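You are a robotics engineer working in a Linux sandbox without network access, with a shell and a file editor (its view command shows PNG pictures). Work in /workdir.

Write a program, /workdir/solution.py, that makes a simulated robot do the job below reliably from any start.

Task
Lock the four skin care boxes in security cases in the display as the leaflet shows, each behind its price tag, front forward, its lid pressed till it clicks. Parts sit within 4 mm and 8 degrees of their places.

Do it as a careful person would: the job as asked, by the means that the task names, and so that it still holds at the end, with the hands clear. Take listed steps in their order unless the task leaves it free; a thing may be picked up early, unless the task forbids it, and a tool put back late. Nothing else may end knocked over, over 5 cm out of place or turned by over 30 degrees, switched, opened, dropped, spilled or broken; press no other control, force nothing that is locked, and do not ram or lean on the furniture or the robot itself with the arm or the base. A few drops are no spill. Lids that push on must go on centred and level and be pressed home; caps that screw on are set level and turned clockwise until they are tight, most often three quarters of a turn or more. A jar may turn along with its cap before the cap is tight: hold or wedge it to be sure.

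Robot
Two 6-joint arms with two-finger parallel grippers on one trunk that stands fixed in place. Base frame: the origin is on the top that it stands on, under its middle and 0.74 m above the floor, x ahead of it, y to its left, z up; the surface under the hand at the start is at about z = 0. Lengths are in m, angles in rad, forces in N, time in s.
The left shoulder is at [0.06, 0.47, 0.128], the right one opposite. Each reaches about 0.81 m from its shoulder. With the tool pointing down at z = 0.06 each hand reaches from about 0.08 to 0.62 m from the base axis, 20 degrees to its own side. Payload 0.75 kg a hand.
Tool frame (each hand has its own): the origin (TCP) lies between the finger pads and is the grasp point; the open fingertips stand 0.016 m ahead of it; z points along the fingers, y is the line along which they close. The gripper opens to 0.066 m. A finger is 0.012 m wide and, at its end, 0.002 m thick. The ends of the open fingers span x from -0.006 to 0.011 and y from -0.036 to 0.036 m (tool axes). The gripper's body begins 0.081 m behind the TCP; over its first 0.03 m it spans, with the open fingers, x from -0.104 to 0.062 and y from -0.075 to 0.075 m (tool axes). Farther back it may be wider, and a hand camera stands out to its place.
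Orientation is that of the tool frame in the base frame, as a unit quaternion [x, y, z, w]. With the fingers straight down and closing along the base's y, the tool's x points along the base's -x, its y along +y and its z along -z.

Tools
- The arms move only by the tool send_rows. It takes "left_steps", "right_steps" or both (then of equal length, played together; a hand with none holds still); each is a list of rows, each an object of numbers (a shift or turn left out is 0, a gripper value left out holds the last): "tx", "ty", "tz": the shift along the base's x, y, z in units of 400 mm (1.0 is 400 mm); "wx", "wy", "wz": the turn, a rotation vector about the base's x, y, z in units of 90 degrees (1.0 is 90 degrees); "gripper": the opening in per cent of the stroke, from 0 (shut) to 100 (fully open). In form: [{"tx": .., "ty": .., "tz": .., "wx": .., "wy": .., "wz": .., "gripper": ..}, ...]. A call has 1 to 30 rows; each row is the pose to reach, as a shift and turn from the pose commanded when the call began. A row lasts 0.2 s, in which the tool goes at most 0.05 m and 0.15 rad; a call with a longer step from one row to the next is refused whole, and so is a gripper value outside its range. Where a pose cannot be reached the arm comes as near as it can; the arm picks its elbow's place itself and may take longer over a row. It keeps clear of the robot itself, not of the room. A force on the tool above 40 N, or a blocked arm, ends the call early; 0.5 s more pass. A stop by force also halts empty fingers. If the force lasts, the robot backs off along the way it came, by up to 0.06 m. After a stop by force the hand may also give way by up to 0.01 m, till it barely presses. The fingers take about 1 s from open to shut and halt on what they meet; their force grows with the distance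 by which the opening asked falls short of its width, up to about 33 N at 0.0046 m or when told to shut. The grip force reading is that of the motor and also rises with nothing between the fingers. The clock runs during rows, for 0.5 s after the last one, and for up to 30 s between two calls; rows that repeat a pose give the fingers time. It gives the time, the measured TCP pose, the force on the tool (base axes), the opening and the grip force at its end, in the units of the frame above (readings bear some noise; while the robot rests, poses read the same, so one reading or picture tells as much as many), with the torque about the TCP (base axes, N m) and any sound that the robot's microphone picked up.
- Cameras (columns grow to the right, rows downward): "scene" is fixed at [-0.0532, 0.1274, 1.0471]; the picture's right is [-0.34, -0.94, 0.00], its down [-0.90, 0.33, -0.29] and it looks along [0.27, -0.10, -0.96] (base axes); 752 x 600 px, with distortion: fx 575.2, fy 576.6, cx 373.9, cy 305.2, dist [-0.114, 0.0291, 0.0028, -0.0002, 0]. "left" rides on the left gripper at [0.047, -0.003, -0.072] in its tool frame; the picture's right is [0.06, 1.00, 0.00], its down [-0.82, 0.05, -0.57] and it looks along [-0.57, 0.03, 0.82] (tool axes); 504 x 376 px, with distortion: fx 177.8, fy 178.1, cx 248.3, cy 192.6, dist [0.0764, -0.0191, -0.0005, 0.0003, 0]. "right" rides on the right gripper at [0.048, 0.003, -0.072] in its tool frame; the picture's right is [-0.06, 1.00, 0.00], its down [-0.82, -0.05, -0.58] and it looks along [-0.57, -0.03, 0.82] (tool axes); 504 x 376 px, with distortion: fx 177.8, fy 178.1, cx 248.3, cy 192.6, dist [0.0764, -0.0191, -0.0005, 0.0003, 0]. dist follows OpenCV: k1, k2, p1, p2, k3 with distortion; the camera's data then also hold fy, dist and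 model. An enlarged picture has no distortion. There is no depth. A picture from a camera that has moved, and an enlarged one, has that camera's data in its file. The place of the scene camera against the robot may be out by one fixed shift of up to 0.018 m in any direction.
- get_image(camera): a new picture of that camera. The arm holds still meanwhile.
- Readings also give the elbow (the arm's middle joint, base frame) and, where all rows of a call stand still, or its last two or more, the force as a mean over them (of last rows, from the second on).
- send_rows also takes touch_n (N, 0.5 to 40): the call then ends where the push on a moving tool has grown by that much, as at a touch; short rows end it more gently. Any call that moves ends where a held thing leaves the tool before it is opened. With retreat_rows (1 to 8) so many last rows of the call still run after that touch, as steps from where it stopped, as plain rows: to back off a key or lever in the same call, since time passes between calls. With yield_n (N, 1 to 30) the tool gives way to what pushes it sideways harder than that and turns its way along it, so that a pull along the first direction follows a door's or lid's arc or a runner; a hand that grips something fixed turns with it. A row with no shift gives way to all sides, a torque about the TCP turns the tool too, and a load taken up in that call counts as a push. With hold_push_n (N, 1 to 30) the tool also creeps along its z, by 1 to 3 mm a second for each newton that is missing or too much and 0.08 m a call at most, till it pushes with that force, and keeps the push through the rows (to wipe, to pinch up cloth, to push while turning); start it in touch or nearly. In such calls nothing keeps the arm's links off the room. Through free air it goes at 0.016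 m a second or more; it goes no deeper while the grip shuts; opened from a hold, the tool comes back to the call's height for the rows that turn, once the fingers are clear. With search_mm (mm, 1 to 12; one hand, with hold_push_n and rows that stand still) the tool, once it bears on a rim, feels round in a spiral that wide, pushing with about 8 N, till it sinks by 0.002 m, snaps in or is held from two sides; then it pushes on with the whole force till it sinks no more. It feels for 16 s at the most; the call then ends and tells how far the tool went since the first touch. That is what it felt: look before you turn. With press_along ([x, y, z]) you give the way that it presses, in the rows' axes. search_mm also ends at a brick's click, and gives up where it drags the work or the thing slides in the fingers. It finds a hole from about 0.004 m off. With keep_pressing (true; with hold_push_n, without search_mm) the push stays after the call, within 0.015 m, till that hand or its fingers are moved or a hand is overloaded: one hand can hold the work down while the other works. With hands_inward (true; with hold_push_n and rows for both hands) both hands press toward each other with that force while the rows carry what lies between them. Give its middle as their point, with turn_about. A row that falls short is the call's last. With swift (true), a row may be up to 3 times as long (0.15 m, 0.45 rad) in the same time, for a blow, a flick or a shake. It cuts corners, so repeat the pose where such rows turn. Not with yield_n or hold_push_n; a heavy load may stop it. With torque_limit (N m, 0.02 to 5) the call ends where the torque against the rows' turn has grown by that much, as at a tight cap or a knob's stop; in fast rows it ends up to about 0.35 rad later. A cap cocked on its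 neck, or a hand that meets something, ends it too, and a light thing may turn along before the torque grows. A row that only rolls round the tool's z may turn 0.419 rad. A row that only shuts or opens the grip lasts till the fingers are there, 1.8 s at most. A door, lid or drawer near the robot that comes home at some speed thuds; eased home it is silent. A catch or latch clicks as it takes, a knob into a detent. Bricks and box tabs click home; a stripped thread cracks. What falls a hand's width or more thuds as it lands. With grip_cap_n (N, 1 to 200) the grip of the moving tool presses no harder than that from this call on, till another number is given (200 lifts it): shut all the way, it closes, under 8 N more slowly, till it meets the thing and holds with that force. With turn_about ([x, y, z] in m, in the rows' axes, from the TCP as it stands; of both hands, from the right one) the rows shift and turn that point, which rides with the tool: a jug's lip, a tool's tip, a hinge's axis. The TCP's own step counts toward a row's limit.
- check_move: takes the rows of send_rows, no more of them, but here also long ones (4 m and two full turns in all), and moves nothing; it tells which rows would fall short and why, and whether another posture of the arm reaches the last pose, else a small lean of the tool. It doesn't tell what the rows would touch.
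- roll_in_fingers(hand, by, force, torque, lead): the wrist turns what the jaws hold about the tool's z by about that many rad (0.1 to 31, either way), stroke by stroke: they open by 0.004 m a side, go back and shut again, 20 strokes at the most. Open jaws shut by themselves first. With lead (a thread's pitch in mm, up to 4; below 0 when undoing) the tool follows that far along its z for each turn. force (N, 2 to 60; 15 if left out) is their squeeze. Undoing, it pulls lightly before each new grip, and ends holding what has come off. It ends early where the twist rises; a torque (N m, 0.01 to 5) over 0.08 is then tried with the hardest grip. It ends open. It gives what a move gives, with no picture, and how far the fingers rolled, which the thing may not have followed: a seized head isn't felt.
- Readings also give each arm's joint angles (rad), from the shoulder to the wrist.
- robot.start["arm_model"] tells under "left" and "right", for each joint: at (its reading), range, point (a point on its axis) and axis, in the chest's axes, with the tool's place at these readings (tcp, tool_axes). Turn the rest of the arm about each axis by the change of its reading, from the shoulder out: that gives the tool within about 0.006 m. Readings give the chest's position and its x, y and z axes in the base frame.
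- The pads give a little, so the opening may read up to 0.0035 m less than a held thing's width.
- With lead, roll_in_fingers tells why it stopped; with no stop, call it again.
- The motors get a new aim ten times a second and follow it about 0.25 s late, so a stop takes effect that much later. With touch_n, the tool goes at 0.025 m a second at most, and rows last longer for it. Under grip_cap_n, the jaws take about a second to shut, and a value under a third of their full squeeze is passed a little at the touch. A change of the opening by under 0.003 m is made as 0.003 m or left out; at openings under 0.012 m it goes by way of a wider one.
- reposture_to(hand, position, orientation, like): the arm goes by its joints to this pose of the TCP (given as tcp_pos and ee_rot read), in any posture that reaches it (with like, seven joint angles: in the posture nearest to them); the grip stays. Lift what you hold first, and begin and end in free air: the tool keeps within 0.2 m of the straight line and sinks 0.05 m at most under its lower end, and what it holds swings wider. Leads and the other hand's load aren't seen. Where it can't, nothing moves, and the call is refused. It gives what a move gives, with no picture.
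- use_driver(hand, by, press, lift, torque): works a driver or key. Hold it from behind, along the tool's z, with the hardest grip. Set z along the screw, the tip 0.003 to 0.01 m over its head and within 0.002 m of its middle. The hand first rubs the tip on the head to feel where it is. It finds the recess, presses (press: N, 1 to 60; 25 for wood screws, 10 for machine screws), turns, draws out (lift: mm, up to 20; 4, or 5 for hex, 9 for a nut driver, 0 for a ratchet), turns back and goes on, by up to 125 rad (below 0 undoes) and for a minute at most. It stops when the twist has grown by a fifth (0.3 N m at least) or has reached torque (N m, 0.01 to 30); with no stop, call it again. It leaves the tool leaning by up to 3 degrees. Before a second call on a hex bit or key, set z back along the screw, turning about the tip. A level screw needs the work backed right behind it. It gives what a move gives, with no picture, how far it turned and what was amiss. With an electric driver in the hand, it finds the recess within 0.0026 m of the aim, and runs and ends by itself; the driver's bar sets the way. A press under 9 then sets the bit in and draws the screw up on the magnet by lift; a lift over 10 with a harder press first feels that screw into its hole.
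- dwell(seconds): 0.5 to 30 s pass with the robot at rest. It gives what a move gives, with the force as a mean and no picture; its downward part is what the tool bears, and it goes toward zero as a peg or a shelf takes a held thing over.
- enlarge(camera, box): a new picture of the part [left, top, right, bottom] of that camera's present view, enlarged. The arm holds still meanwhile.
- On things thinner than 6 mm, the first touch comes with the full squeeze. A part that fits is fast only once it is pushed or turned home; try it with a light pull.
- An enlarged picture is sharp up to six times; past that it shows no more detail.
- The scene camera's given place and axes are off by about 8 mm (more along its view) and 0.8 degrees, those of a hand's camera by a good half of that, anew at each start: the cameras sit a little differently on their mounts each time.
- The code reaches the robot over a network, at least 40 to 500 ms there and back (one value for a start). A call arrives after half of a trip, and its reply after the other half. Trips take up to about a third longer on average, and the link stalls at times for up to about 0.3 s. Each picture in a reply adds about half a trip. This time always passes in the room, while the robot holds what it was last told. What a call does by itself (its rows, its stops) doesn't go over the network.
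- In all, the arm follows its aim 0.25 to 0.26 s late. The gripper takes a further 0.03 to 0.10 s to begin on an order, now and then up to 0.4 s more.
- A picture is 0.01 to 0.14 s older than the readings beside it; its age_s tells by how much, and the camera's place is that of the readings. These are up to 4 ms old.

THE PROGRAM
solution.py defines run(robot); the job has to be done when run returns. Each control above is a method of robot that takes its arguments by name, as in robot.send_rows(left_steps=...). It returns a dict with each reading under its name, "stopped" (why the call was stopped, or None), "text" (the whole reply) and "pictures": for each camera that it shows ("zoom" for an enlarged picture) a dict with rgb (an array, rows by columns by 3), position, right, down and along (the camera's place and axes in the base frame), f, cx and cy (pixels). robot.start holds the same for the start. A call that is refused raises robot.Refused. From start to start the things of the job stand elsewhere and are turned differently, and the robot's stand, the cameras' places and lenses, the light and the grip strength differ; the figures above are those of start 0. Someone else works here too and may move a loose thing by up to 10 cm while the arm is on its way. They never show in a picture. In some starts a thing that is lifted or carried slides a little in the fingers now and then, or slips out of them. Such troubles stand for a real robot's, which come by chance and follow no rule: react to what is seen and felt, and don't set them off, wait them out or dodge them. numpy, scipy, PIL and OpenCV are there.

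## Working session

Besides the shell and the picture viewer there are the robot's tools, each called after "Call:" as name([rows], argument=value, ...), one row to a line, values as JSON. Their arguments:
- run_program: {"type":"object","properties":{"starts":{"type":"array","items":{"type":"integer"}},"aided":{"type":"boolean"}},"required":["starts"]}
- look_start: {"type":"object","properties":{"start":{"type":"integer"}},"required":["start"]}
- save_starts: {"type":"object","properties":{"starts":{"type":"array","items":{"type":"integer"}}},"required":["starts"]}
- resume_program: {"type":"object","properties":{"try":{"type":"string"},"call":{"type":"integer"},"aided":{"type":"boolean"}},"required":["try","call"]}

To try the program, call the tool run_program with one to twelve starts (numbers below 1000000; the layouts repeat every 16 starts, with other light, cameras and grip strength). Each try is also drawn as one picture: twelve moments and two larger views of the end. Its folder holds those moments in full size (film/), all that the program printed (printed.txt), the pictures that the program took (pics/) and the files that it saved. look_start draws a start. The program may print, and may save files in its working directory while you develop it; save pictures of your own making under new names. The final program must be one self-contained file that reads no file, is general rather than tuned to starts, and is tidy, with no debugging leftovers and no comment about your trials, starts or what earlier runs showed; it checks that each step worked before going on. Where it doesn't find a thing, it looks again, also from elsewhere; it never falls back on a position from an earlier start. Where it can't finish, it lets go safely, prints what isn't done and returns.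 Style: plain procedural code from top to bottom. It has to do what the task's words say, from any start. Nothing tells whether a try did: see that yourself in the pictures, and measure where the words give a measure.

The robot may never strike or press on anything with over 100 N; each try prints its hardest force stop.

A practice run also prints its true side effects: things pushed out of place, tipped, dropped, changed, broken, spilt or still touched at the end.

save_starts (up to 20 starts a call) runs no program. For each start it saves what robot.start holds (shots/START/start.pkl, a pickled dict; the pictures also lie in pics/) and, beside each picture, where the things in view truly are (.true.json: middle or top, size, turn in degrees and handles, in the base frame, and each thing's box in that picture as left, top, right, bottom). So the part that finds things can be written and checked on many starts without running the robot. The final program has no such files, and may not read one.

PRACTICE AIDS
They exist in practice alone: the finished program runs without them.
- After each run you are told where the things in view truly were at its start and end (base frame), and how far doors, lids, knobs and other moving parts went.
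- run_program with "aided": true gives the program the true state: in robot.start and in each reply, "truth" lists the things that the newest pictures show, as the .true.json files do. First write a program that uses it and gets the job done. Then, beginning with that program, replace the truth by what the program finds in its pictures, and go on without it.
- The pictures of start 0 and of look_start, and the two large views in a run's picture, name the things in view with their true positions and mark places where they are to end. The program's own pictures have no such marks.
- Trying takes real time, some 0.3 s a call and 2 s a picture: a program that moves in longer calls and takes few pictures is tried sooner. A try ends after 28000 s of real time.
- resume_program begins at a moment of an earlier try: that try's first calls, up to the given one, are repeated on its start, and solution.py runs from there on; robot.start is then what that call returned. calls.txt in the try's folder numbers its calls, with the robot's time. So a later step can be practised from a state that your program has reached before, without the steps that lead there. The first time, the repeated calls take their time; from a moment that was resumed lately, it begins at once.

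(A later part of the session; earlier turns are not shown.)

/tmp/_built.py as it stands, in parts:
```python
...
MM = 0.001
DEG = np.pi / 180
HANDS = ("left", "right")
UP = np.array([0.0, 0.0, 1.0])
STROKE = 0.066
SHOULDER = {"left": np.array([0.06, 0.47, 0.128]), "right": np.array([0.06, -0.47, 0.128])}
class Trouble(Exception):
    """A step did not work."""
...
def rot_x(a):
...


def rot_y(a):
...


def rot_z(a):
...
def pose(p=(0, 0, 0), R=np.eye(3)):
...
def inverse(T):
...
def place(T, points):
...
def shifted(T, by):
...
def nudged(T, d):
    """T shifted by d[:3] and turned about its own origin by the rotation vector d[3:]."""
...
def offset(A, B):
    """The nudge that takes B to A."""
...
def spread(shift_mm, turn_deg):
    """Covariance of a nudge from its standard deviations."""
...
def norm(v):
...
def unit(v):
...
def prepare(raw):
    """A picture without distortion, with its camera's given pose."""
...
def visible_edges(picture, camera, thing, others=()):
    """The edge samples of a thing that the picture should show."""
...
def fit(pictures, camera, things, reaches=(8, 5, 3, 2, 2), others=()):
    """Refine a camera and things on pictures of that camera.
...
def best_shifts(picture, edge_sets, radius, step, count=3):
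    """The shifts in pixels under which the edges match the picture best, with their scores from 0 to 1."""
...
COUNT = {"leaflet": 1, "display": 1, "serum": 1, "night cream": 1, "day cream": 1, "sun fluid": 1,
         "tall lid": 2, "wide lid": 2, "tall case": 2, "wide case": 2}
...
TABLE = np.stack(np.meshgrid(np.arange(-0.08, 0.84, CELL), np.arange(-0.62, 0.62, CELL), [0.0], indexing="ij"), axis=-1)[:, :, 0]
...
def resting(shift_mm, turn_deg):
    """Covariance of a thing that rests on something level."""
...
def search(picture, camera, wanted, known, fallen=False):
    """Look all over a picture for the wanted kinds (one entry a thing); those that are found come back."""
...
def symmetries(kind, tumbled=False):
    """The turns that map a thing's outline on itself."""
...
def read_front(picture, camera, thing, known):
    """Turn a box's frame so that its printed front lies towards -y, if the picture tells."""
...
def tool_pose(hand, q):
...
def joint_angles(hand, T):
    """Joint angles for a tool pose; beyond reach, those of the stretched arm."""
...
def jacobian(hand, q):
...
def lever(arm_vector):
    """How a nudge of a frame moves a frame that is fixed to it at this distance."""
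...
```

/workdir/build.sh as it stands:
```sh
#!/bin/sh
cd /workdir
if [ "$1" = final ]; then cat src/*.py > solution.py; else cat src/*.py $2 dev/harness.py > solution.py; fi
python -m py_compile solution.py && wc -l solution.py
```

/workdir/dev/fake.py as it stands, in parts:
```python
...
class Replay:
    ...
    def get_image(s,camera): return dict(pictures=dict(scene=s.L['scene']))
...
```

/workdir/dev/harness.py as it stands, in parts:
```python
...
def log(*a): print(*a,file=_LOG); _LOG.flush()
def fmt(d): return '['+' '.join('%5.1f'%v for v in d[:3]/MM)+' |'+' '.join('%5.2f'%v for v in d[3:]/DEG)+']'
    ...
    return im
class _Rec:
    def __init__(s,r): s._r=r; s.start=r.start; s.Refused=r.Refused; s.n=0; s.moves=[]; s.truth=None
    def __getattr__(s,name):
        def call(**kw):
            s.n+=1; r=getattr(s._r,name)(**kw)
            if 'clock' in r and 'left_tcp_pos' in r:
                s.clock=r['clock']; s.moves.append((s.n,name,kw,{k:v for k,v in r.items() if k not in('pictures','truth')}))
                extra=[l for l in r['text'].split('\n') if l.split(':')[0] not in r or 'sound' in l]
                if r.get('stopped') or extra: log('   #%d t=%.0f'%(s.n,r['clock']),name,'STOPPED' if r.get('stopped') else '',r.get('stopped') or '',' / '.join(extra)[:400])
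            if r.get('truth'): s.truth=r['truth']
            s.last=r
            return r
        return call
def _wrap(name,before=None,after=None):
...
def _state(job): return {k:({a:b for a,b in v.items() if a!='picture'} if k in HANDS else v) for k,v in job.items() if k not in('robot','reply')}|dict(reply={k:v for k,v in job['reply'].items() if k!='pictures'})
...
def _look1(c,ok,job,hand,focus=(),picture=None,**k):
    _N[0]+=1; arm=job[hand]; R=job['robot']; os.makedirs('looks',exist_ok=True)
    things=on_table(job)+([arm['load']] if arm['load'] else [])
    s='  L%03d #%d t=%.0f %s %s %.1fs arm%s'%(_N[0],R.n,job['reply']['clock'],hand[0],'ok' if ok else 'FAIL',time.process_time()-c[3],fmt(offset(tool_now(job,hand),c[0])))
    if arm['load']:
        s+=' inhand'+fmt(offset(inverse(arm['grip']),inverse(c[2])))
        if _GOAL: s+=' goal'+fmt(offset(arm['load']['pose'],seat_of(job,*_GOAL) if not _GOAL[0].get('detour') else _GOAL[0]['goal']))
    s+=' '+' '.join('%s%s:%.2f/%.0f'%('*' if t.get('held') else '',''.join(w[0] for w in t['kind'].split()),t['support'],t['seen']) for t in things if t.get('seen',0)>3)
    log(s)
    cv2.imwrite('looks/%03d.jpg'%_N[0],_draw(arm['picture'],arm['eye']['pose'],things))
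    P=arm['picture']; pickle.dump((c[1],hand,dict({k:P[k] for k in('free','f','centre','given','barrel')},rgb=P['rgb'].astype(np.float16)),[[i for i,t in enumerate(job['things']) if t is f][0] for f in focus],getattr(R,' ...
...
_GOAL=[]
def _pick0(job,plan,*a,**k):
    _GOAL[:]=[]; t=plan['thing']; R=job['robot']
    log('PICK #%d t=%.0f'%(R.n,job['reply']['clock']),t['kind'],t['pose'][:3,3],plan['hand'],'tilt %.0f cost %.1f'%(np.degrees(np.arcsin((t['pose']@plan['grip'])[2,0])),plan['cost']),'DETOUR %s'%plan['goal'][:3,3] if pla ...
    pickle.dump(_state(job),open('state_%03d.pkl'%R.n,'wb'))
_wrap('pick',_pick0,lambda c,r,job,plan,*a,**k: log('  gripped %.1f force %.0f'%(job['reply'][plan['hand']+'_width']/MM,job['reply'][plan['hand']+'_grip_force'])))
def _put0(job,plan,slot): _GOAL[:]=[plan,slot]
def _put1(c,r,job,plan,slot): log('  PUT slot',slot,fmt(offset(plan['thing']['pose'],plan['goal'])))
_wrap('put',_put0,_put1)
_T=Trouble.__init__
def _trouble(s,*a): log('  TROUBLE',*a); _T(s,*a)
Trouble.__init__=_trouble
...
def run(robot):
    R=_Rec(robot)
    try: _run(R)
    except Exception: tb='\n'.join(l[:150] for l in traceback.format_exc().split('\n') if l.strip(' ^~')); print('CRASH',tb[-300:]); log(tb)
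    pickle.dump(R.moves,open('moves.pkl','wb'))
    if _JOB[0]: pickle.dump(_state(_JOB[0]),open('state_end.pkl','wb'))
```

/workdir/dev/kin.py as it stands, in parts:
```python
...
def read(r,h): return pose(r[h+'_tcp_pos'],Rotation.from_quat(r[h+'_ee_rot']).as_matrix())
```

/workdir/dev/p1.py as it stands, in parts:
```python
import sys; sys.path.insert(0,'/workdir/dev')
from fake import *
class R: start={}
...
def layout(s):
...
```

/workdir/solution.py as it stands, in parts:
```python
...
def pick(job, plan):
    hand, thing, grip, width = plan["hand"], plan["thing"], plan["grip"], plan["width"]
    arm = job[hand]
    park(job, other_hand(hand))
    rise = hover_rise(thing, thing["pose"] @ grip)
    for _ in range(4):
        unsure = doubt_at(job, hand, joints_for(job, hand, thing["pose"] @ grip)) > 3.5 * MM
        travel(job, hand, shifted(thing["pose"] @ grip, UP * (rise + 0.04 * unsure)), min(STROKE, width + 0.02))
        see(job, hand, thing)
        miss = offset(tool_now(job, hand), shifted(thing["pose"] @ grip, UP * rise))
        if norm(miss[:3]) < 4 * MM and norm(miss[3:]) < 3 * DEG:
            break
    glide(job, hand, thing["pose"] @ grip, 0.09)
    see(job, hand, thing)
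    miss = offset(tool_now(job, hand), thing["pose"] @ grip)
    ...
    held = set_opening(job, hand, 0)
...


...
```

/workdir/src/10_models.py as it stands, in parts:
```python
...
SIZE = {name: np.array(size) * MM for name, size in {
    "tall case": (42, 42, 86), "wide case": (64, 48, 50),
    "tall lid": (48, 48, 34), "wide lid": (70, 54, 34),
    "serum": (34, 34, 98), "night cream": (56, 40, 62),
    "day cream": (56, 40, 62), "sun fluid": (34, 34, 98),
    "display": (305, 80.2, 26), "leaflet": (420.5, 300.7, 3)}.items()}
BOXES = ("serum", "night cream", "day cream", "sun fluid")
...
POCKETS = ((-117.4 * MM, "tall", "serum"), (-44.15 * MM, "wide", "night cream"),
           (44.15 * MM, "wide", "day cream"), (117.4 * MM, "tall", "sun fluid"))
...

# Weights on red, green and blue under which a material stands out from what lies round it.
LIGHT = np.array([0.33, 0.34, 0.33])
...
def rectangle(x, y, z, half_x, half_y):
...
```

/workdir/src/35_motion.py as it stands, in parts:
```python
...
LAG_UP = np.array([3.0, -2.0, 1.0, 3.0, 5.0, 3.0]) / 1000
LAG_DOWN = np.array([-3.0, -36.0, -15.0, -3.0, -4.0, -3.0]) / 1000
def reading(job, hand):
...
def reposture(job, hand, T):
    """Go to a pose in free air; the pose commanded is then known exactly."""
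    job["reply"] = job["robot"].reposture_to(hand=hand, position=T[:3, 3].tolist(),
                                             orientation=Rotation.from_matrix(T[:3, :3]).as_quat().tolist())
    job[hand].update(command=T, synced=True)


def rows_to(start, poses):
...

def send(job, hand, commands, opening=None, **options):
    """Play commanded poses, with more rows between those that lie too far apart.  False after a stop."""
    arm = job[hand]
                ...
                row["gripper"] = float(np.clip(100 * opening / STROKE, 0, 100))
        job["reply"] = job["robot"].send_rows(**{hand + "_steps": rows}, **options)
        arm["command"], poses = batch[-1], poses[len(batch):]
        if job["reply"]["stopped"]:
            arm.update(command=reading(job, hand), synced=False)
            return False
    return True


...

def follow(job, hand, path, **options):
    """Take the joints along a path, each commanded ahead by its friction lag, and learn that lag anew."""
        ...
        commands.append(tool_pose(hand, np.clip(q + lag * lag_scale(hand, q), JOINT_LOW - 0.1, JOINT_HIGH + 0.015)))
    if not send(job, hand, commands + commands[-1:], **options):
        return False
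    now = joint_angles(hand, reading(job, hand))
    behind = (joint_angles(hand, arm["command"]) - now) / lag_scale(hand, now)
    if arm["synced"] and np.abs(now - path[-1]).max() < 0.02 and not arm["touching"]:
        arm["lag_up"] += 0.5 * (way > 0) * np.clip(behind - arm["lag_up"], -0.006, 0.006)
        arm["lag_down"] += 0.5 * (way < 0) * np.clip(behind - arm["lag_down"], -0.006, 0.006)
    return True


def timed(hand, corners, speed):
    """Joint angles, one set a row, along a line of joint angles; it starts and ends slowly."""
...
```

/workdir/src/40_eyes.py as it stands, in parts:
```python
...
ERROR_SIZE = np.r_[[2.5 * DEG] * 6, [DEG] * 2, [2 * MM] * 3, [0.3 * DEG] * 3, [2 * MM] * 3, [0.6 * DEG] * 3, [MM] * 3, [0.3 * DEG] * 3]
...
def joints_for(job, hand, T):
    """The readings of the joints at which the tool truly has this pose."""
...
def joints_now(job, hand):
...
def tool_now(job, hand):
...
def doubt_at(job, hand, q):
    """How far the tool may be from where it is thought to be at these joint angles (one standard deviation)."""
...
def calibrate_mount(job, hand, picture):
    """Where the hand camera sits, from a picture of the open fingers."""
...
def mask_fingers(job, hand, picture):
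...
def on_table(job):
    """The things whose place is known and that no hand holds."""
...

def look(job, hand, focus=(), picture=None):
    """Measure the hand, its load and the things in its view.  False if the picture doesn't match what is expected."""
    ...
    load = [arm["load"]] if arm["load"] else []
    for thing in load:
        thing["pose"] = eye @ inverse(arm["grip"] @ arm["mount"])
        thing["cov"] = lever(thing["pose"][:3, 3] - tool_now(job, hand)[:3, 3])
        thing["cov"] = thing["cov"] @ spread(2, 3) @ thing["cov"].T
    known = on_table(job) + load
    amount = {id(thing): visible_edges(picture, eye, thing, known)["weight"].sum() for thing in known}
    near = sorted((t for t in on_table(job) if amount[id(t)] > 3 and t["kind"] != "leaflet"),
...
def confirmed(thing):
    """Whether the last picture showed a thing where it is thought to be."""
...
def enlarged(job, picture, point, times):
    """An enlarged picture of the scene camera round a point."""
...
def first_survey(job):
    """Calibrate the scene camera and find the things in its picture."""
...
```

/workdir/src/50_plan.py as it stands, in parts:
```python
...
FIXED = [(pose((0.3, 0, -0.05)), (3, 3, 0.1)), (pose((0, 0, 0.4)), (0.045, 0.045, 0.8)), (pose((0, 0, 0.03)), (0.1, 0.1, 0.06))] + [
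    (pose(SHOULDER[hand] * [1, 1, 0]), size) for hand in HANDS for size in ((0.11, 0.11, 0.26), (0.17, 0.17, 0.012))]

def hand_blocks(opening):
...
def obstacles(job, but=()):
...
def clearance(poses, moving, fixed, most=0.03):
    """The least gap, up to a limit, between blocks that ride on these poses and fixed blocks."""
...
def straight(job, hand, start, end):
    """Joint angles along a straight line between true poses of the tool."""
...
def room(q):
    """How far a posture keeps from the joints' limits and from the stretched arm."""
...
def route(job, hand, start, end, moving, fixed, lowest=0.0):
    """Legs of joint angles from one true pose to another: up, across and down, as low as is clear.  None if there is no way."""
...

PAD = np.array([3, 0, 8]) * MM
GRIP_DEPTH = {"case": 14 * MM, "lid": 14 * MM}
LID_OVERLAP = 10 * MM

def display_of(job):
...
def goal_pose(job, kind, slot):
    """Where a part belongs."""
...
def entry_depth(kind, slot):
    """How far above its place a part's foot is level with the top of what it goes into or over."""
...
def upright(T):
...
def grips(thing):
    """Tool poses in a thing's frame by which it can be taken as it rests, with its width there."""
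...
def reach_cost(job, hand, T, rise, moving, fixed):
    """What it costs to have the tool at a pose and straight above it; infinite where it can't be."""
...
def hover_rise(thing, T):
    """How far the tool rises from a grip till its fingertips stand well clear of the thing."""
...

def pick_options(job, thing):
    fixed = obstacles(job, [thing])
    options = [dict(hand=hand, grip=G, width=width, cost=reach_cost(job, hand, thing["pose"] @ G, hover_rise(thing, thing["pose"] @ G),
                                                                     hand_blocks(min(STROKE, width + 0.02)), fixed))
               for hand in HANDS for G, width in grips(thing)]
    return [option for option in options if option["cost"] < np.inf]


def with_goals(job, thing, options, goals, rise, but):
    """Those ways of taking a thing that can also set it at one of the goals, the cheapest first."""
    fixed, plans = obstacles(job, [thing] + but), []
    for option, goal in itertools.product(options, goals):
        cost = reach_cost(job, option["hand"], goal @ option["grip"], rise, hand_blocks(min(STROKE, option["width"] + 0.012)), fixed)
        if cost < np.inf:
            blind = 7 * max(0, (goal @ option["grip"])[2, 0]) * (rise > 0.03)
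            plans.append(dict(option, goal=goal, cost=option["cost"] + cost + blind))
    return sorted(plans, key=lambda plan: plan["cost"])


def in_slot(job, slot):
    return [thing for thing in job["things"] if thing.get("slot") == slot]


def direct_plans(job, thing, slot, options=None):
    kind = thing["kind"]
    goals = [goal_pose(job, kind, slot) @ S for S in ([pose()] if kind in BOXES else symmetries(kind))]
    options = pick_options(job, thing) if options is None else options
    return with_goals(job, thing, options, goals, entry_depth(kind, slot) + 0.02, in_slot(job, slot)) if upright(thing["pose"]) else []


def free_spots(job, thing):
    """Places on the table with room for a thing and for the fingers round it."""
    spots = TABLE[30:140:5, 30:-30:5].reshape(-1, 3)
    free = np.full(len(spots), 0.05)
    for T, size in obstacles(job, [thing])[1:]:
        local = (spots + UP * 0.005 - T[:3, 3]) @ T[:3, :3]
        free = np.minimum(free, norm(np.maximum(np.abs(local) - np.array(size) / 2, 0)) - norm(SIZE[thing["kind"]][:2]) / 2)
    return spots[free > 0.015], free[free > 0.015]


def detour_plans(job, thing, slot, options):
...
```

```bash
cd /workdir && cp -r src /tmp/src_v1 && python - <<'E'
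import re
def sub(path,old,new,count=1):
    s=open(path).read(); assert old in s,(path,old); open(path,'w').write(s.replace(old,new,count))
# ---------- motion
p='src/35_motion.py'
sub(p,'''    job["reply"] = job["robot"].reposture_to(hand=hand, position=T[:3, 3].tolist(),
                                             orientation=Rotation.from_matrix(T[:3, :3]).as_quat().tolist())
''','''    q, side = joint_angles(hand, T), -np.sign(SHOULDER[hand][1])
    job["reply"] = job["robot"].reposture_to(hand=hand, position=T[:3, 3].tolist(),
                                             orientation=Rotation.from_matrix(T[:3, :3]).as_quat().tolist(),
                                             like=np.insert(q * [side, 1, 1, side, 1, side], 2, 0).tolist())
''')
sub(p,'''def send(job, hand, commands, opening=None, **options):
    """Play commanded poses, with more rows between those that lie too far apart.  False after a stop."""''','''def send(job, hand, commands, opening=None):
    """Play commanded poses, with more rows between those that lie too far apart."""''')
sub(p,'''        job["reply"] = job["robot"].send_rows(**{hand + "_steps": rows}, **options)
        arm["command"], poses = batch[-1], poses[len(batch):]
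        if job["reply"]["stopped"]:
            arm.update(command=reading(job, hand), synced=False)
            return False
    return True
''','''        reply = job["reply"] = job["robot"].send_rows(**{hand + "_steps": rows})
        arm["command"], poses = batch[-1], poses[len(batch):]
        arm["clicked"] |= any(sound in str(reply.get("heard")) for sound in ("snap", "click"))
        if reply["stopped"] or "out of reach" in reply["text"]:
            arm.update(command=reading(job, hand), synced=False)
            raise Trouble("the %s arm fell short: %s" % (hand, reply["stopped"] or "out of reach"))
''')
sub(p,'def follow(job, hand, path, **options):','def follow(job, hand, path, opening=None):')
sub(p,'''    if not send(job, hand, commands + commands[-1:], **options):
        return False
''','''    send(job, hand, commands + commands[-1:], opening)
''')
sub(p,''' < 0.02 and not arm["touching"]:''',''' < 0.02:''')
sub(p,'''np.clip(behind - arm["lag_down"], -0.006, 0.006)
    return True
''','''np.clip(behind - arm["lag_down"], -0.006, 0.006)
''')
# ---------- plan
p='src/50_plan.py'
s=open(p).read()
s=s.replace("for size in ((0.11, 0.11, 0.26), (0.17, 0.17, 0.012))]","for size in ((0.11, 0.11, 0.26), (0.155, 0.145, 0.2), (0.17, 0.17, 0.012))]")
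s=s.replace("LID_OVERLAP = 10 * MM","LID_OVERLAP = 8 * MM")
s=s[:s.index('def pick_options')]+'''def pick_options(job, thing):
    """The ways of taking a thing; for one in a hand, the way it is held."""
    for hand in HANDS:
        if job[hand]["load"] is thing:
            return [dict(hand=hand, grip=job[hand]["grip"], width=job[hand]["width"], cost=0.0, thing=thing)]
    fixed, options = obstacles(job, [thing]), []
    for hand, (grip, width) in itertools.product(HANDS, grips(thing)):
        T = thing["pose"] @ grip
        cost = reach_cost(job, hand, T, hover_rise(thing, T), hand_blocks(min(STROKE, width + 0.02)), fixed)
        if cost < np.inf:
            options.append(dict(hand=hand, grip=grip, width=width, cost=cost, thing=thing))
    return options


def with_goals(job, options, goals, rise, fixed, most_lean):
    """Those ways of taking a thing that can also set it at one of the goals, the cheapest first."""
    plans = []
    for option, goal in itertools.product(options, goals):
        T = goal @ option["grip"]
        if -T[2, 2] > np.cos(most_lean):
            cost = reach_cost(job, option["hand"], T, rise, hand_blocks(min(STROKE, option["width"] + 0.012)), fixed)
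            if cost < np.inf:
                plans.append(dict(option, goal=goal, cost=option["cost"] + cost))
    return sorted(plans, key=lambda plan: plan["cost"])


def in_slot(job, slot):
    """The parts that have been set into a slot: case, box, lid."""
    return sorted((thing for thing in job["things"] if thing.get("slot") == slot), key=lambda thing: parts_of(slot).index(thing["kind"]))


def parts_of(slot):
    _, form, box = POCKETS[slot]
    return [form + " case", box, form + " lid"]


def direct_plans(job, thing, slot, options):
    """Ways to bring a thing to its slot.  A lid is pressed, so the tool must stand straight over it."""
    kind = thing["kind"]
    goals = [goal_pose(job, kind, slot) @ S for S in ([pose()] if kind in BOXES else symmetries(kind))]
    plans = with_goals(job, options, goals, entry_depth(kind, slot) + 0.02, obstacles(job, [thing] + in_slot(job, slot)),
                       (14 if "lid" in kind else 40) * DEG)
    for plan in plans:
        blind = max(0, (plan["goal"] @ plan["grip"])[2, 0])
        plan.update(slot=slot, cost=plan["cost"] + 7 * blind)
    return plans


def free_spots(job, thing):
    """Places on the table with room for a thing and for the fingers round it."""
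    spots = TABLE[30:140:5, 30:-30:5].reshape(-1, 3)
    free = np.full(len(spots), 0.05)
    for T, size in obstacles(job, [thing])[1:]:
        local = (spots + UP * 0.005 - T[:3, 3]) @ T[:3, :3]
        free = np.minimum(free, norm(np.maximum(np.abs(local) - np.array(size) / 2, 0)) - norm(SIZE[thing["kind"]][:2]) / 2)
    return spots[free > 0.015], free[free > 0.015]


def detour_plans(job, thing, slot, options):
    """Ways to set a thing down on the table, upright if it can be, where it is better to take."""
    kind, (spots, free) = thing["kind"], free_spots(job, thing)
    near = SHOULDER[min(HANDS, key=lambda hand: norm(SHOULDER[hand] - goal_pose(job, kind, slot)[:3, 3]))]
    able = SHOULDER[min(options, key=lambda option: option["cost"])["hand"]]
    stretch = sum(np.maximum(0, norm(spots - shoulder) - 0.48) for shoulder in (near, able))
    chosen, plans, fixed = [], [], obstacles(job, [thing])
    for spot in spots[np.argsort(stretch - 0.7 * free + 0.1 * norm(spots - thing["pose"][:3, 3]))]:
        if len(chosen) < 6 and all(norm(spot - other) > 0.045 for other in chosen):
            chosen.append(spot)
    lying = [rot_x(np.pi / 2), rot_x(-np.pi / 2), rot_y(np.pi / 2), rot_y(-np.pi / 2)]
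    for sides in ([np.eye(3)], lying, [rot_x(np.pi)]):
        for spot, turn in itertools.product(chosen if not plans else [], np.arange(0, 360, 45) * DEG):
            goals = [pose(spot + UP * (np.abs(R[2]) @ SIZE[kind] / 2), rot_z(turn) @ R) for R in sides]
            plans += with_goals(job, options, goals, 0.02, fixed, 48 * DEG)[:1]
    plans = sorted(plans, key=lambda plan: plan["cost"])[:14]
    for plan in plans:
        later = dict(thing, pose=plan["goal"], held=False)
        then = dict(job, things=[other for other in job["things"] if other is not thing])
        onward = direct_plans(then, later, slot, pick_options(then, later)) if upright(plan["goal"]) else []
        plan.update(slot=None, cost=plan["cost"] + 2 + min([way["cost"] for way in onward] + [9]))
    return plans


def carrying(thing, grip, width):
    return hand_blocks(width) + [(inverse(grip), SIZE[thing["kind"]])]


def workable(job, plan):
    """Whether there is a way from the grip to the goal, and the robot lets the hand so near to the arm's foot."""
    hand, thing, T = plan["hand"], plan["thing"], plan["thing"]["pose"] @ plan["grip"]
    rise = 0.015 + (0 if plan["slot"] is None else entry_depth(thing["kind"], plan["slot"]))
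    if route(job, hand, shifted(T, UP * 0.01), shifted(plan["goal"] @ plan["grip"], UP * rise),
             carrying(thing, plan["grip"], plan["width"]), obstacles(job, [thing])) is None:
        return False
    inward = (SHOULDER[hand] - T[:3, 3]) * [1, 1, 0]
    if thing.get("held") or norm(inward) > 0.26:
        return True
    path = [tool_pose(hand, q) for q in np.linspace(joints_now(job, hand), joints_for(job, hand, shifted(T, UP * 0.2)), 8)[1:]]
    path.append(tool_pose(hand, joints_for(job, hand, shifted(T, unit(inward) * 5 * MM))))
    return "body" not in job["robot"].check_move(**{hand + "_steps": rows_to(job[hand]["command"], path)})["text"]


def plan_move(job, pairs):
    """The best way to bring one of these things to its slot or, failing that, to a better place on the table."""
    options = {id(thing): pick_options(job, thing) for thing, _ in pairs}
    plans = [plan for thing, slot in pairs if not thing.get("regrip") and (upright(thing["pose"]) or thing.get("held"))
             for plan in direct_plans(job, thing, slot, options[id(thing)])]
    for limit in (3.3, np.inf):
        for plan in sorted(plans, key=lambda plan: preference(job, plan))[:12]:
            if plan["cost"] < limit and workable(job, plan):
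                return plan
        if limit < np.inf:
            plans += [plan for thing, slot in pairs if options[id(thing)] for plan in detour_plans(job, thing, slot, options[id(thing)])]
    raise Trouble("no way to move the " + " or the ".join(sorted({thing["kind"] for thing, _ in pairs})))


def preference(job, plan):
    """Cheap plans first; among like ones, the hand that is out and the low parts, which tall ones would hem in."""
    tall = plan["slot"] is not None and POCKETS[plan["slot"]][1] == "tall"
    return plan["cost"] + 0.3 * job[plan["hand"]]["parked"] + 0.8 * tall + plan["thing"].get("failures", 0)
'''
open(p,'w').write(s)
E
cat > src/60_act.py <<'E'


# ---------------------------------------------------------------- moving among the things

def other_hand(hand):
    return HANDS[1 - HANDS.index(hand)]


def glide(job, hand, T, speed=0.06):
    """Straight to a true pose nearby."""
    follow(job, hand, timed(hand, straight(job, hand, tool_now(job, hand), T), speed))


def travel(job, hand, T, opening=None, lowest=0.0):
    """To a true pose, over whatever stands between."""
    arm, width = job[hand], max(job["reply"][hand + "_width"], opening or 0)
    moving = carrying(arm["load"], arm["grip"], width) if arm["load"] else hand_blocks(width)
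    legs = route(job, hand, tool_now(job, hand), T, moving, obstacles(job), lowest)
    if legs is None:
        raise Trouble("no clear way for the %s arm" % hand)
    arm["parked"] = False
    if legs:
        follow(job, hand, np.concatenate([timed(hand, leg, 0.17) for leg in legs]), opening)


def parking(hand):
    side = np.sign(SHOULDER[hand][1])
    return pose((0.14, 0.7 * side, 0.3), rot_z(1.2 * side) @ rot_y(np.pi))


def park(job, hand):
    """Out of the way of the other arm and of the scene camera."""
    if not job[hand]["parked"]:
        try:
            travel(job, hand, parking(hand), lowest=0.2)
        except Trouble:
            now = tool_now(job, hand)
            glide(job, hand, shifted(now, UP * max(0, 0.2 - now[2, 3])))
            job[hand]["synced"] = False
        if not job[hand]["synced"]:
            reposture(job, hand, parking(hand))
        job[hand]["parked"] = True


def set_opening(job, hand, opening):
    send(job, hand, [job[hand]["command"]], opening)
    return job["reply"][hand + "_width"]


def grasping(job, hand, width):
    """Shut the fingers and tell whether they stop at this width."""
    return -4.5 * MM < set_opening(job, hand, 0) - width < 2 * MM


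def see(job, hand, thing, also=()):
    """Look, and make sure that a thing is where it is thought to be."""
    if not look(job, hand, [thing, *also]) or not confirmed(thing):
        raise Trouble("the %s is not seen where it was" % thing["kind"])


# ---------------------------------------------------------------- taking and setting down

STIFFNESS = np.array([90.0, 190.0, 190.0, 20.0, 35.0, 10.0])


def pick(job, plan):
    hand, thing, grip, width = plan["hand"], plan["thing"], plan["grip"], plan["width"]
    arm = job[hand]
    park(job, other_hand(hand))
    rise = hover_rise(thing, thing["pose"] @ grip)
    for _ in range(4):
        unsure = doubt_at(job, hand, joints_for(job, hand, thing["pose"] @ grip)) > 3.5 * MM
        travel(job, hand, shifted(thing["pose"] @ grip, UP * (rise + 0.04 * unsure)), min(STROKE, width + 0.02))
        see(job, hand, thing)
        miss = offset(tool_now(job, hand), shifted(thing["pose"] @ grip, UP * rise))
        if norm(miss[:3]) < 4 * MM and norm(miss[3:]) < 3 * DEG:
            break
    for speed in (0.09, 0.06, 0.06):
        glide(job, hand, thing["pose"] @ grip, speed)
        see(job, hand, thing)
        miss = offset(tool_now(job, hand), thing["pose"] @ grip)
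        if norm(miss[:3]) < 2.5 * MM and norm(miss[3:]) < 2 * DEG:
            break
    if norm(miss[:3]) > 6 * MM or not grasping(job, hand, width):
        raise Trouble("the fingers did not close on the " + thing["kind"])
    thing.update(held=True, slot=None, regrip=False)
    along_pads = [1, 0, 1] * (inverse(thing["pose"] @ grip) @ tool_now(job, hand))[:3, 3]
    arm.update(load=thing, grip=grip @ pose(along_pads), width=width)


def see_load(job, plan):
    """Look at the held thing and at its slot."""
    hand, thing = plan["hand"], plan["thing"]
    see(job, hand, thing, in_slot(job, plan["slot"]) * (plan["slot"] is not None) + [display_of(job)])
    slide = offset(job[hand]["grip"], plan["grip"])
    if norm(slide[:3]) > 4 * MM or norm(slide[3:]) > 4 * DEG:
        raise Trouble("the %s slid in the fingers" % thing["kind"])


def seat_of(job, plan):
    """The planned goal, moved to where the slot's case truly stands."""
    goal = plan["goal"]
    for case in in_slot(job, plan["slot"])[:plan["slot"] is not None]:
        nominal = goal_pose(job, case["kind"], plan["slot"])
        d = min((offset(case["pose"] @ S, nominal) for S in symmetries(case["kind"])), key=lambda d: abs(d[5]))
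        goal = nudged(goal, d * [1, 1, 0, 0, 0, 1])
    return goal


def foot_gap(job, plan, height):
    """The nudge that takes the held thing's foot to this height over its seat, and how far its corners are out sideways."""
    thing, wanted = plan["thing"], shifted(seat_of(job, plan), UP * height)
    half = SIZE[thing["kind"]] / 2
    foot, corners = pose(-UP * half[2]), rectangle(0, 0, -half[2], half[0], half[1])
    return offset(wanted @ foot, thing["pose"] @ foot), norm((place(thing["pose"], corners) - place(wanted, corners))[:, :2]).max()


def trim(job, hand, gap):
    """Close a small sideways gap of the load's foot by the waist and the wrist alone, which have little friction."""
    q, load, free = joints_now(job, hand), job[hand]["load"], [0, 3, 4, 5]
    foot = place(load["pose"], -UP * SIZE[load["kind"]][2] / 2)
    J = lever(foot - tool_now(job, hand)[:3, 3]) @ jacobian(hand, q)
    allowed = np.array([0.3 * MM, 0.3 * MM, 5 * MM, 0.8 * DEG, 0.8 * DEG, 0.4 * DEG])
    q[free] += np.linalg.lstsq(J[:, free] / allowed[:, None], gap / allowed, rcond=None)[0]
    follow(job, hand, [q])


def enter(job, plan, entry, within):
    """Line the held thing up just over the height at which it meets its seat's rim, and take it in."""
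    hand, kind, near = plan["hand"], plan["thing"]["kind"], False
    for _ in range(7):
        if near:
            trim(job, hand, gap)
        else:
            glide(job, hand, shifted(seat_of(job, plan), UP * (entry + 5 * MM)) @ job[hand]["grip"])
        see_load(job, plan)
        gap, sideways = foot_gap(job, plan, entry + 5 * MM)
        near = abs(gap[2]) < 3.5 * MM and norm(gap[3:5]) < 1.5 * DEG and sideways < 5 * MM
        if near and sideways < within:
            break
        within += 0.15 * MM
    else:
        raise Trouble("the %s does not line up with its place" % kind)
    glide(job, hand, shifted(tool_now(job, hand), foot_gap(job, plan, entry - 5 * MM)[0][:3]), 0.03)
    see_load(job, plan)
    gap, sideways = foot_gap(job, plan, entry - 5 * MM)
    if gap[2] < -4 * MM or sideways > 4 * MM:
        raise Trouble("the %s does not go in" % kind)


def press(job, hand):
    """Push straight down, harder by steps, till the lid clicks.  The joints give like springs."""
    arm, rest = job[hand], job[hand]["command"]
    give, aim, felt = jacobian(hand, joints_now(job, hand))[2] / STIFFNESS, 0.0, 0.0
    while not arm["clicked"] and felt < 33 and aim < 70:
        aim += np.clip(0.7 * (36 - felt), 3, 14)
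        send(job, hand, [tool_pose(hand, joint_angles(hand, rest) - give * share) for share in (aim - 2, aim, aim, aim)])
        felt = job["reply"][hand + "_force"][2]
    send(job, hand, [rest, rest])
    if not arm["clicked"]:
        raise Trouble("the lid did not click")


def let_go(job, hand, T, slot):
    """Open the fingers, take the load to rest at this pose, and rise from it."""
    arm, thing = job[hand], job[hand]["load"]
    thing.update(held=False, pose=T, cov=resting(1.2, 2), slot=slot)
    arm["load"] = None
    set_opening(job, hand, min(STROKE, arm["width"] + 0.012))
    now = tool_now(job, hand)
    glide(job, hand, shifted(now, UP * hover_rise(thing, now)), 0.12)


def put(job, plan):
    hand, thing, slot = plan["hand"], plan["thing"], plan["slot"]
    arm, kind = job[hand], thing["kind"]
    entry = 0 if slot is None else entry_depth(kind, slot)
    travel(job, hand, shifted(plan["goal"], UP * (entry + 0.015)) @ arm["grip"])
    see_load(job, plan)
    arm["clicked"] = False
    if slot is None:
        glide(job, hand, plan["goal"] @ arm["grip"], 0.04)
    elif "lid" in kind:
        enter(job, plan, entry, 2.5 * MM)
        enter(job, plan, LID_OVERLAP, 0.8 * MM)
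        press(job, hand)
    else:
        enter(job, plan, entry, MM)
        glide(job, hand, shifted(seat_of(job, plan), UP * (7.5 * MM if kind in BOXES else 0.7 * MM)) @ arm["grip"])
    let_go(job, hand, seat_of(job, plan), slot)
    if not look(job, hand, [thing]) or thing["support"] < 0.35:
        raise Trouble("the %s is not seen where it was set down" % kind)
E
cat > src/70_find.py <<'E'


# ---------------------------------------------------------------- looking again

def visit(job, point, headings, back, height, focus=()):
    """Take the hand that gets there best to where its camera looks at a point from one of these headings."""
    views = [(hand, pose(point * [1, 1, 0] + rot_z(a) @ (back, 0, height), rot_z(a) @ rot_x(np.pi))) for hand in HANDS for a in headings]
    views = [(hand, T) for hand, T in views if room(joints_for(job, hand, T)) > 0.06
             and clearance([T], hand_blocks(STROKE), obstacles(job)) > 0.02]
    if not views:
        return None
    hand, T = max(views, key=lambda view: min(room(joints_for(job, *view)), 0.5) - 0.1 * job[view[0]]["parked"])
    park(job, other_hand(hand))
    travel(job, hand, T, STROKE, height)
    look(job, hand, focus)
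    return hand


def read_box(job, thing):
    """Go round a box till its print tells where its front is."""
    T = thing["pose"]
    sides = [axis for axis in np.r_[-T[:3, 1::-1].T, T[:3, 1::-1].T] if abs(axis[2]) < 0.5]
    sides = sides[::2] if upright(T) and SIZE[thing["kind"]][0] != SIZE[thing["kind"]][1] else sides
    for turn, side in itertools.product((0, 0.6, -0.6), sides):
        if not thing.get("read"):
            visit(job, thing["pose"][:3, 3], [np.arctan2(side[1], side[0]) + turn], 0.1, 0.15, [thing])
            if thing.get("missed"):
                break
    if not thing.get("read") and upright(thing["pose"]):
        raise Trouble("the front of the %s is not seen" % thing["kind"])


def absent(job):
    """The kinds of the things whose place isn't known, one entry a thing."""
    there = [thing["kind"] for thing in job["things"] if not thing.get("lost")]
    return [kind for kind in COUNT if kind != "leaflet" for _ in range(COUNT[kind] - there.count(kind))]


def take_in(job, found):
    """Enter a thing that was found, in place of the nearest lost one of its kind."""
    lost = [thing for thing in job["things"] if thing.get("lost") and thing["kind"] == found["kind"]]
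    thing = min(lost, key=lambda thing: norm(thing["pose"][:3, 3] - found["pose"][:3, 3]), default=None)
    if thing is None:
        thing = dict(kind=found["kind"])
        job["things"].append(thing)
    tumbled = thing.get("tumbled", False) or not upright(found["pose"])
    thing.update(pose=found["pose"], cov=found["cov"], lost=False, missed=False, read=False, slot=None, tumbled=tumbled)
    return thing


def uncovered(job):
    """The parts that lie loose or uppermost in their slot."""
    return [thing for thing in on_table(job) if thing["kind"] not in ("display", "leaflet")
            and (thing.get("slot") is None or in_slot(job, thing["slot"])[-1] is thing)]


def check_closely(job, picture, thing):
    """Fit one thing in an enlarged picture of the scene camera."""
    zoom = enlarged(job, picture, thing["pose"][:3, 3], 4.5)
    others = [other for other in on_table(job) if other is not thing]
    _, (new,) = fit([zoom], job["scene"], [dict(thing, cov=thing["cov"] + resting(3, 4))], (10, 7, 4, 3, 2), others)
    thing.update(seen=new["seen"], support=new["support"])
    if confirmed(thing) and thing.get("slot") is None:
        thing.update(pose=new["pose"], cov=new["cov"] + resting(1.5, 1))
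        if thing["kind"] in BOXES and not thing.get("read"):
            read_front(zoom, job["scene"]["pose"], thing, on_table(job))


def survey(job):
    """Check the things in the scene camera's picture, and search it for those that are no longer where they were."""
    for hand in HANDS:
        park(job, hand)
    picture = prepare(job["robot"].get_image(camera="scene")["pictures"]["scene"])
    for thing in uncovered(job):
        others = [other for other in on_table(job) if other is not thing]
        _, (new,) = fit([picture], job["scene"], [dict(thing, cov=resting(1, 1.5))], (2, 2), others)
        thing.update(seen=new["seen"], support=new["support"])
        if not confirmed(thing) or thing.get("missed"):
            check_closely(job, picture, thing)
        thing["missed"] = not confirmed(thing)
        thing["lost"] = thing["missed"] and thing.get("slot") is None
    for fallen in (False, True):
        for found in search(picture, job["scene"], absent(job), on_table(job), fallen):
            check_closely(job, picture, take_in(job, found))


def hunt(job):
    """Look with the hand cameras for what the scene camera doesn't show, first where it was last."""
    headings = np.arange(8) * np.pi / 4
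    for thing in [thing for thing in uncovered(job) if thing.get("missed")]:
        visit(job, thing["pose"][:3, 3], headings, 0.02, 0.19, [thing])
        thing["lost"] = thing["support"] < 0.35
        thing.update(missed=False, slot=None if thing["lost"] else thing.get("slot"))
    places = [thing["pose"][:3, 3] for thing in job["things"] if thing.get("lost")]
    places += [np.array([x, y * side, 0]) for x, y in ((0.14, 0.15), (0.32, 0.1), (0.26, 0.34), (0.42, 0.28), (0.25, 0.5)) for side in (1, -1)]
    for point in places:
        hand = visit(job, point, headings, 0.02, 0.19) if absent(job) else None
        for fallen in (False, True) if hand else ():
            for found in search(job[hand]["picture"], job[hand]["eye"], absent(job), on_table(job), fallen):
                take_in(job, found)
E
cat > src/90_main.py <<'E'


# ---------------------------------------------------------------- the job

MOST_FAILURES = 6


def begin(robot):
    job = dict(robot=robot, reply=robot.start, things=[])
    for hand in HANDS:
        job[hand] = dict(errors=np.zeros(len(ERROR_SIZE)), doubt=np.diag(ERROR_SIZE ** 2), looked_at=np.zeros(6), load=None,
                         lag_up=LAG_UP.copy(), lag_down=LAG_DOWN.copy(), parked=True, clicked=False)
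        reposture(job, hand, parking(hand))
    first_survey(job)
    latest, job["reply"] = job["reply"], robot.start
    for hand in HANDS:
        picture = prepare(robot.start["pictures"][hand])
        calibrate_mount(job, hand, picture)
        look(job, hand, picture=mask_fingers(job, hand, picture))
    job["reply"] = latest
    return job


def next_pairs(job):
    """The loose parts of the first step that isn't finished, each with a slot that waits for it."""
    loose = [thing for thing in job["things"] if thing.get("held")] or [
        thing for thing in on_table(job) if thing.get("slot") is None and thing.get("failures", 0) < MOST_FAILURES]
    for step in range(3):
        pairs = [(thing, slot) for slot in range(len(POCKETS)) for thing in loose
                 if len(in_slot(job, slot)) == step and thing["kind"] == parts_of(slot)[step]]
        if pairs:
            return pairs
    return []


def recover(job):
    """After a step that failed: rise clear, and find out what the hands hold and where the things are."""
    for hand in HANDS:
        arm, load = job[hand], job[hand]["load"]
        if load and not grasping(job, hand, arm["width"]):
            load.update(held=False, lost=True, tumbled=True)
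            arm["load"] = load = None
        if not arm["parked"]:
            if not load:
                set_opening(job, hand, max(job["reply"][hand + "_width"], arm.get("opening", 0)))
            now = tool_now(job, hand)
            glide(job, hand, shifted(now, UP * max(0.01, 0.15 - now[2, 3])))
            if load:
                if not arm["synced"]:
                    reposture(job, hand, reading(job, hand))
                look(job, hand)
                return
    survey(job)
    hunt(job)


def run(robot):
    job, troubled = begin(robot), False
    hunt(job)
    for _ in range(80):
        thing = None
        try:
            if troubled:
                recover(job)
                troubled = False
            pairs = next_pairs(job)
            if not pairs:
                break
            thing = pairs[0][0]
            for thing, _ in pairs:
                if thing["kind"] in BOXES and not thing.get("read") and not thing.get("held"):
                    read_box(job, thing)
            plan = plan_move(job, pairs)
            thing = plan["thing"]
            if not thing.get("held"):
                pick(job, plan)
            put(job, plan)
        except (Trouble, robot.Refused):
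            troubled = True
            if thing:
                thing["failures"] = thing.get("failures", 0) + 1
                thing["regrip"] = thing.get("held", False) and thing["failures"] % 3 == 0
    for hand in HANDS:
        park(job, hand)
E
python - <<'E'
def sub(path,old,new,count=1):
    s=open(path).read(); assert old in s,(path,old); open(path,'w').write(s.replace(old,new,count))
sub('/workdir/src/60_act.py','''    park(job, other_hand(hand))
    rise = hover_rise''','''    arm["opening"] = min(STROKE, width + 0.02)
    park(job, other_hand(hand))
    rise = hover_rise''')
sub('/workdir/src/60_act.py','''unsure)), min(STROKE, width + 0.02))''','''unsure)), arm["opening"])''')
sub('/workdir/src/50_plan.py','''    return sorted((thing for thing in job["things"] if thing.get("slot") == slot), key=lambda thing: parts_of(slot).index(thing["kind"]))''',
'''    parts = [thing for thing in job["things"] if slot is not None and thing.get("slot") == slot]
    return sorted(parts, key=lambda thing: parts_of(slot).index(thing["kind"]))''')
sub('/workdir/src/60_act.py','''in_slot(job, plan["slot"]) * (plan["slot"] is not None) + [''','''in_slot(job, plan["slot"]) + [''')
sub('/workdir/src/60_act.py','''[:plan["slot"] is not None]''','''[:1]''')
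# the held thing is sought anew when it has slid
sub('/workdir/src/40_eyes.py','''def look(job, hand, focus=(), picture=None):''','''def slid_grip(picture, arm):
    """The grip that fits the picture best among those to which the load can have slid between the pads."""
    load, eye, guesses = arm["load"], arm["mount"], []
    for turn, drop in itertools.product(np.arange(-30, 31, 5) * DEG, np.arange(-4, 21, 6) * MM):
        T = pose(PAD + UP * drop, rot_y(turn)) @ pose(-PAD) @ inverse(arm["grip"])
        for sideways in np.arange(-12, 13, 3) * MM:
            edges = visible_edges(picture, eye, dict(load, pose=shifted(T, (sideways, 0, 0))))
            guesses += [(score, shifted(T, (sideways, 0, 0))) for _, score in best_shifts(picture, [edges], 3, 3, 1)]
    fits = [fit([picture], dict(pose=eye, cov=spread(0.001, 0.001)), [dict(load, held=False, pose=T, cov=spread(np.array([5, 1, 5]), np.array([2, 6, 1])))])[1][0]
            for _, T in sorted(guesses, key=lambda guess: -guess[0])[:6]]
    return inverse(max(fits, key=lambda thing: thing["support"])["pose"]) if fits else arm["grip"]


def look(job, hand, focus=(), picture=None):''')
sub('/workdir/src/40_eyes.py','''    for thing in load:
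        thing["pose"] = eye @ inverse(arm["grip"] @ arm["mount"])
''','''    for thing in load:
        in_hand = dict(thing, held=False, pose=inverse(arm["grip"]), cov=spread(2, 3))
        if fit([picture], dict(pose=arm["mount"], cov=spread(0.001, 0.001)), [in_hand], (5, 3, 2))[1][0]["support"] < 0.6:
            arm["grip"] = slid_grip(picture, arm)
        thing["pose"] = eye @ inverse(arm["grip"] @ arm["mount"])
''')
s=open('/workdir/src/40_eyes.py').read()
# ---- harness
p='/workdir/dev/harness.py'
sub(p,"seat_of(job,*_GOAL) if not _GOAL[0].get('detour') else _GOAL[0]['goal']","seat_of(job,_GOAL[0])")
sub(p,"if plan.get('detour') else ''","if plan['slot'] is None else 'slot %d'%plan['slot']")
sub(p,"def _put0(job,plan,slot): _GOAL[:]=[plan,slot]","def _put0(job,plan): _GOAL[:]=[plan]")
sub(p,"def _put1(c,r,job,plan,slot): log('  PUT slot',slot,","def _put1(c,r,job,plan): log('  PUT slot',plan['slot'],")
sub(p,"_T=Trouble.__init__","""def _press1(c,r,job,hand):
    out=[]
    for n,name,kw,r in job['robot'].moves:
        if n>c:
            W=rot_z(joint_angles(hand,reading(dict(reply=r),hand))[0]); out.append('%s%s'%(np.round(np.array(r[hand+'_force'])@W).astype(int),'*'*('heard' in r)))
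    log('  PRESS',*out)
_wrap('press',lambda job,hand: job['robot'].n,_press1)
def _things(job): return ' '.join('%s%s(%.0f,%.0f,%.0f)%s'%(''.join(w[0] for w in t['kind'].split()),'' if upright(t['pose']) else '~',*(t['pose'][:3,3]/MM),''.join('!'+k for k in('lost','missed') if t.get(k))) for t in job['things'] if t['kind'] not in('leaflet',))
def _survey0(job):
    _JOB[0]=job; pickle.dump(_state(job),open('survey_%03d.pkl'%job['robot'].n,'wb')); return time.process_time()
_wrap('survey',_survey0,lambda c,r,job: log('SURVEY #%d %.1fs'%(job['robot'].n,time.process_time()-c),_things(job),absent(job)))
_wrap('first_survey',None,lambda c,r,job: log('FIRST',_things(job),absent(job)))
_wrap('visit',lambda job,point,h,*a,**k: log('VISIT #%d'%job['robot'].n,point))
_wrap('take_in',None,lambda c,r,job,f: log('  FOUND',f['kind'],f['pose'][:3,3],f['pose'][2,:3].round(1),'%.2f'%f['merit']))
_wrap('slid_grip',lambda p,arm: time.process_time(),lambda c,r,p,arm: log('  SLID %.1fs'%(time.process_time()-c),fmt(offset(inverse(r),inverse(arm['grip'])))))
_wrap('plan_move',lambda *a: time.process_time(),lambda c,r,*a: log('  planned in %.1fs'%(time.process_time()-c)) if time.process_time()-c>4 else None)
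_T=Trouble.__init__""")
sub(p,"def _trouble(s,*a): log('  TROUBLE',*a); _T(s,*a)","_TR=[]\ndef _trouble(s,*a): log('  TROUBLE',*a); _TR.append(str(a[0])[:60]); _T(s,*a)")
sub(p,"    pickle.dump(R.moves,","    print(len(_TR),'troubles',_TR[:4])\n    pickle.dump(R.moves,")
sub(p,"s.n+=1; r=getattr(s._r,name)(**kw)","s.n+=1\n            if s.n>LIMIT: raise RuntimeError('call limit')\n            try: r=getattr(s._r,name)(**kw)\n            except s.Refused as e: log('  REFUSED',name,str(e)[:200]); raise")
sub(p,"class _Rec:","LIMIT=420\nclass _Rec:")
sub(p,"or 'sound' in l]","or 'heard' in l or 'out of reach' in l]")
E
cd /workdir && sed -i 's/^PAD = np.array(\[3, 0, 8\]) \* MM$//' src/50_plan.py && sed -i 's/^# Weights on red, green/# The middle of the pads in tool axes.\nPAD = np.array([3, 0, 8]) * MM\n\n&/' src/10_models.py && ./build.sh && cat > dev/p2.py <<'E'
import sys; sys.path.insert(0,'/workdir/dev')
from p1 import *
class RR:
    def check_move(s,**k): return dict(text='')
for s in map(int,sys.argv[1:]) if sys.argv[1:] else range(16):
    job=layout(s); t0=time.time(); out=[]; job['robot']=RR()
    for h in HANDS: job[h].update(parked=True,command=parking(h)); job['reply'][h+'_tcp_pos']=parking(h)[:3,3]; job['reply'][h+'_ee_rot']=Rotation.from_matrix(parking(h)[:3,:3]).as_quat()
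    for k in range(18):
        pairs=next_pairs(job)
        if not pairs: break
        try: p=plan_move(job,pairs)
        except Trouble as e: out.append('NONE(%s)'%e); t,sl=pairs[0]; t.update(pose=goal_pose(job,t['kind'],sl),slot=sl); continue
        t=p['thing']; h=p['hand']; t.update(pose=p['goal'],slot=p['slot']); job[h]['parked']=False; job[other_hand(h)]['parked']=True
        out.append('%s%s%+03.0f/%.1f'%('' if p['slot'] is None else p['slot'],h[0],np.degrees(np.arcsin(p['grip'][2,0])),p['cost'])+('>(%.2f,%.2f)'%tuple(p['goal'][:2,3]) if p['slot'] is None else ''))
    print('%2d'%s,' '.join(out).replace('+00','').replace('-00',''),'%.0fs'%(time.time()-t0),flush=True)
E
(python dev/p2.py 0 1 2 3 4 5 6 7 > /tmp/p2a.txt 2>&1 &  python dev/p2.py 8 9 10 11 12 13 14 15 > /tmp/p2b.txt 2>&1; wait); cat /tmp/p2a.txt /tmp/p2b.txt
```

```text
1683 solution.py
 0 0l/0.0 3r/0.0 2r/1.0 1l/1.7 2l/0.4 1r/0.3 0r-27/2.1 l/2.0>(0.10,0.00) 3r/0.0 2r/0.3 3r/0.0 0l/0.0 1l/1.0 5s
 1 0l/0.0 2l/1.0 3r/0.0 1r/1.0 2l/0.0 1r/0.3 3l-27/1.7 0r-27/2.1 1l/0.0 3r/0.0 2r/1.0 0l-09/0.9 3s
 2 0l/0.0 1l/1.0 3r/0.0 2r/1.0 1r-09/0.3 2l/0.1 3l-27/2.0 r/2.0>(0.12,0.00) 0l/0.0 1l/0.0 2r/0.0 3r/0.0 0l/0.0 5s
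 3 0l/0.0 1l/1.0 3r/0.0 2r/1.0 2l/0.0 1r-18/1.2 3l-18/0.9 0l-18/1.3 2r/0.0 3r/0.0 0l/0.4 1l/2.0 3s
 4 0l/0.0 1l/1.0 3r/0.0 2r/1.0 1r-09/0.5 2l/0.4 0l-18/1.4 3l-27/2.0 2r/0.0 3r/0.0 1l/0.5 0l/0.0 3s
 5 0l/0.0 1l/1.0 3r/0.0 2r/2.1 1r-18/1.2 0l-18/0.9 2l-09/2.4 3l-36/2.9 1l/0.0 2r/0.0 3r/0.0 0l/0.3 3s
 6 0l/0.0 2l/1.0 3r/0.0 1l/1.7 1r-09/0.3 3l-27/2.1 0l-36/2.9 l/2.5>(0.14,0.00) 2l/0.2 1l/0.0 2r/0.0 0l/0.0 4s
 7 0l/0.0 1l/1.0 3r/0.0 2l-36/5.1 2l/0.0 1r-18/1.2 3l-18/0.9 0l-27/2.0 1l/0.0 2r/0.0 3r/0.0 0l/0.0 4s
 8 0l/0.0 3r/0.0 2r/1.0 1l/1.8 2l/0.1 1r-18/1.2 3l-18/0.9 r/2.0>(0.12,0.00) 0l/0.0 1l/0.0 2r/0.0 3r/0.0 0l/0.0 5s
 9 0l/0.0 1l/1.0 3r/0.0 2r/1.0 1r/0.0 2r-09/0.5 0r-18/1.5 l/2.0>(0.12,0.00) 3r/0.0 1r/0.0 2l-09/1.0 0l/0.4 3r/1.0 5s
10 0l/0.0 3r/0.0 1l/1.1 2r/2.8 1r/0.3 2l/0.4 3l-27/1.7 0r-27/2.1 2r/0.0 3r/0.0 0l/0.0 1l-09/1.2 3s
11 0l/0.0 1l/1.0 3r/0.0 NONE(no way to move the wide case) 2l/0.0 1r-09/1.2 3l-27/1.7 0r-27/2.1 2r/0.0 1l/0.0 0l/0.0 3r/0.0 3s
12 0l/0.0 1l/1.0 3r/0.0 2r/1.0 1r/0.0 2l-09/0.8 0r-18/0.9 3l-36/2.8 1r-09/0.4 3r/0.0 0l/0.0 2l+09/1.8 3s
13 0l/0.0 1l/1.0 3r/0.0 2r/1.0 1r/0.0 2r-09/0.8 0r-18/1.5 l/2.0>(0.12,0.00) 3r/0.0 2r/0.0 1l/0.0 0l/0.0 3r/0.0 5s
14 0l/0.0 1l/1.0 3r/0.0 2r/1.0 1r/0.0 2r/0.0 3l-36/2.8 r/2.5>(0.08,-0.08) 0l/0.5 1l/0.0 0l/0.0 3r/0.0 2r/1.0 9s
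15 0l/0.0 3r/0.0 2r/1.0 1l+09/2.9 2l/0.0 1r-18/1.2 3l-18/0.9 0l-36/2.7 1l/0.1 2r-09/0.3 0l/0.0 3s
```

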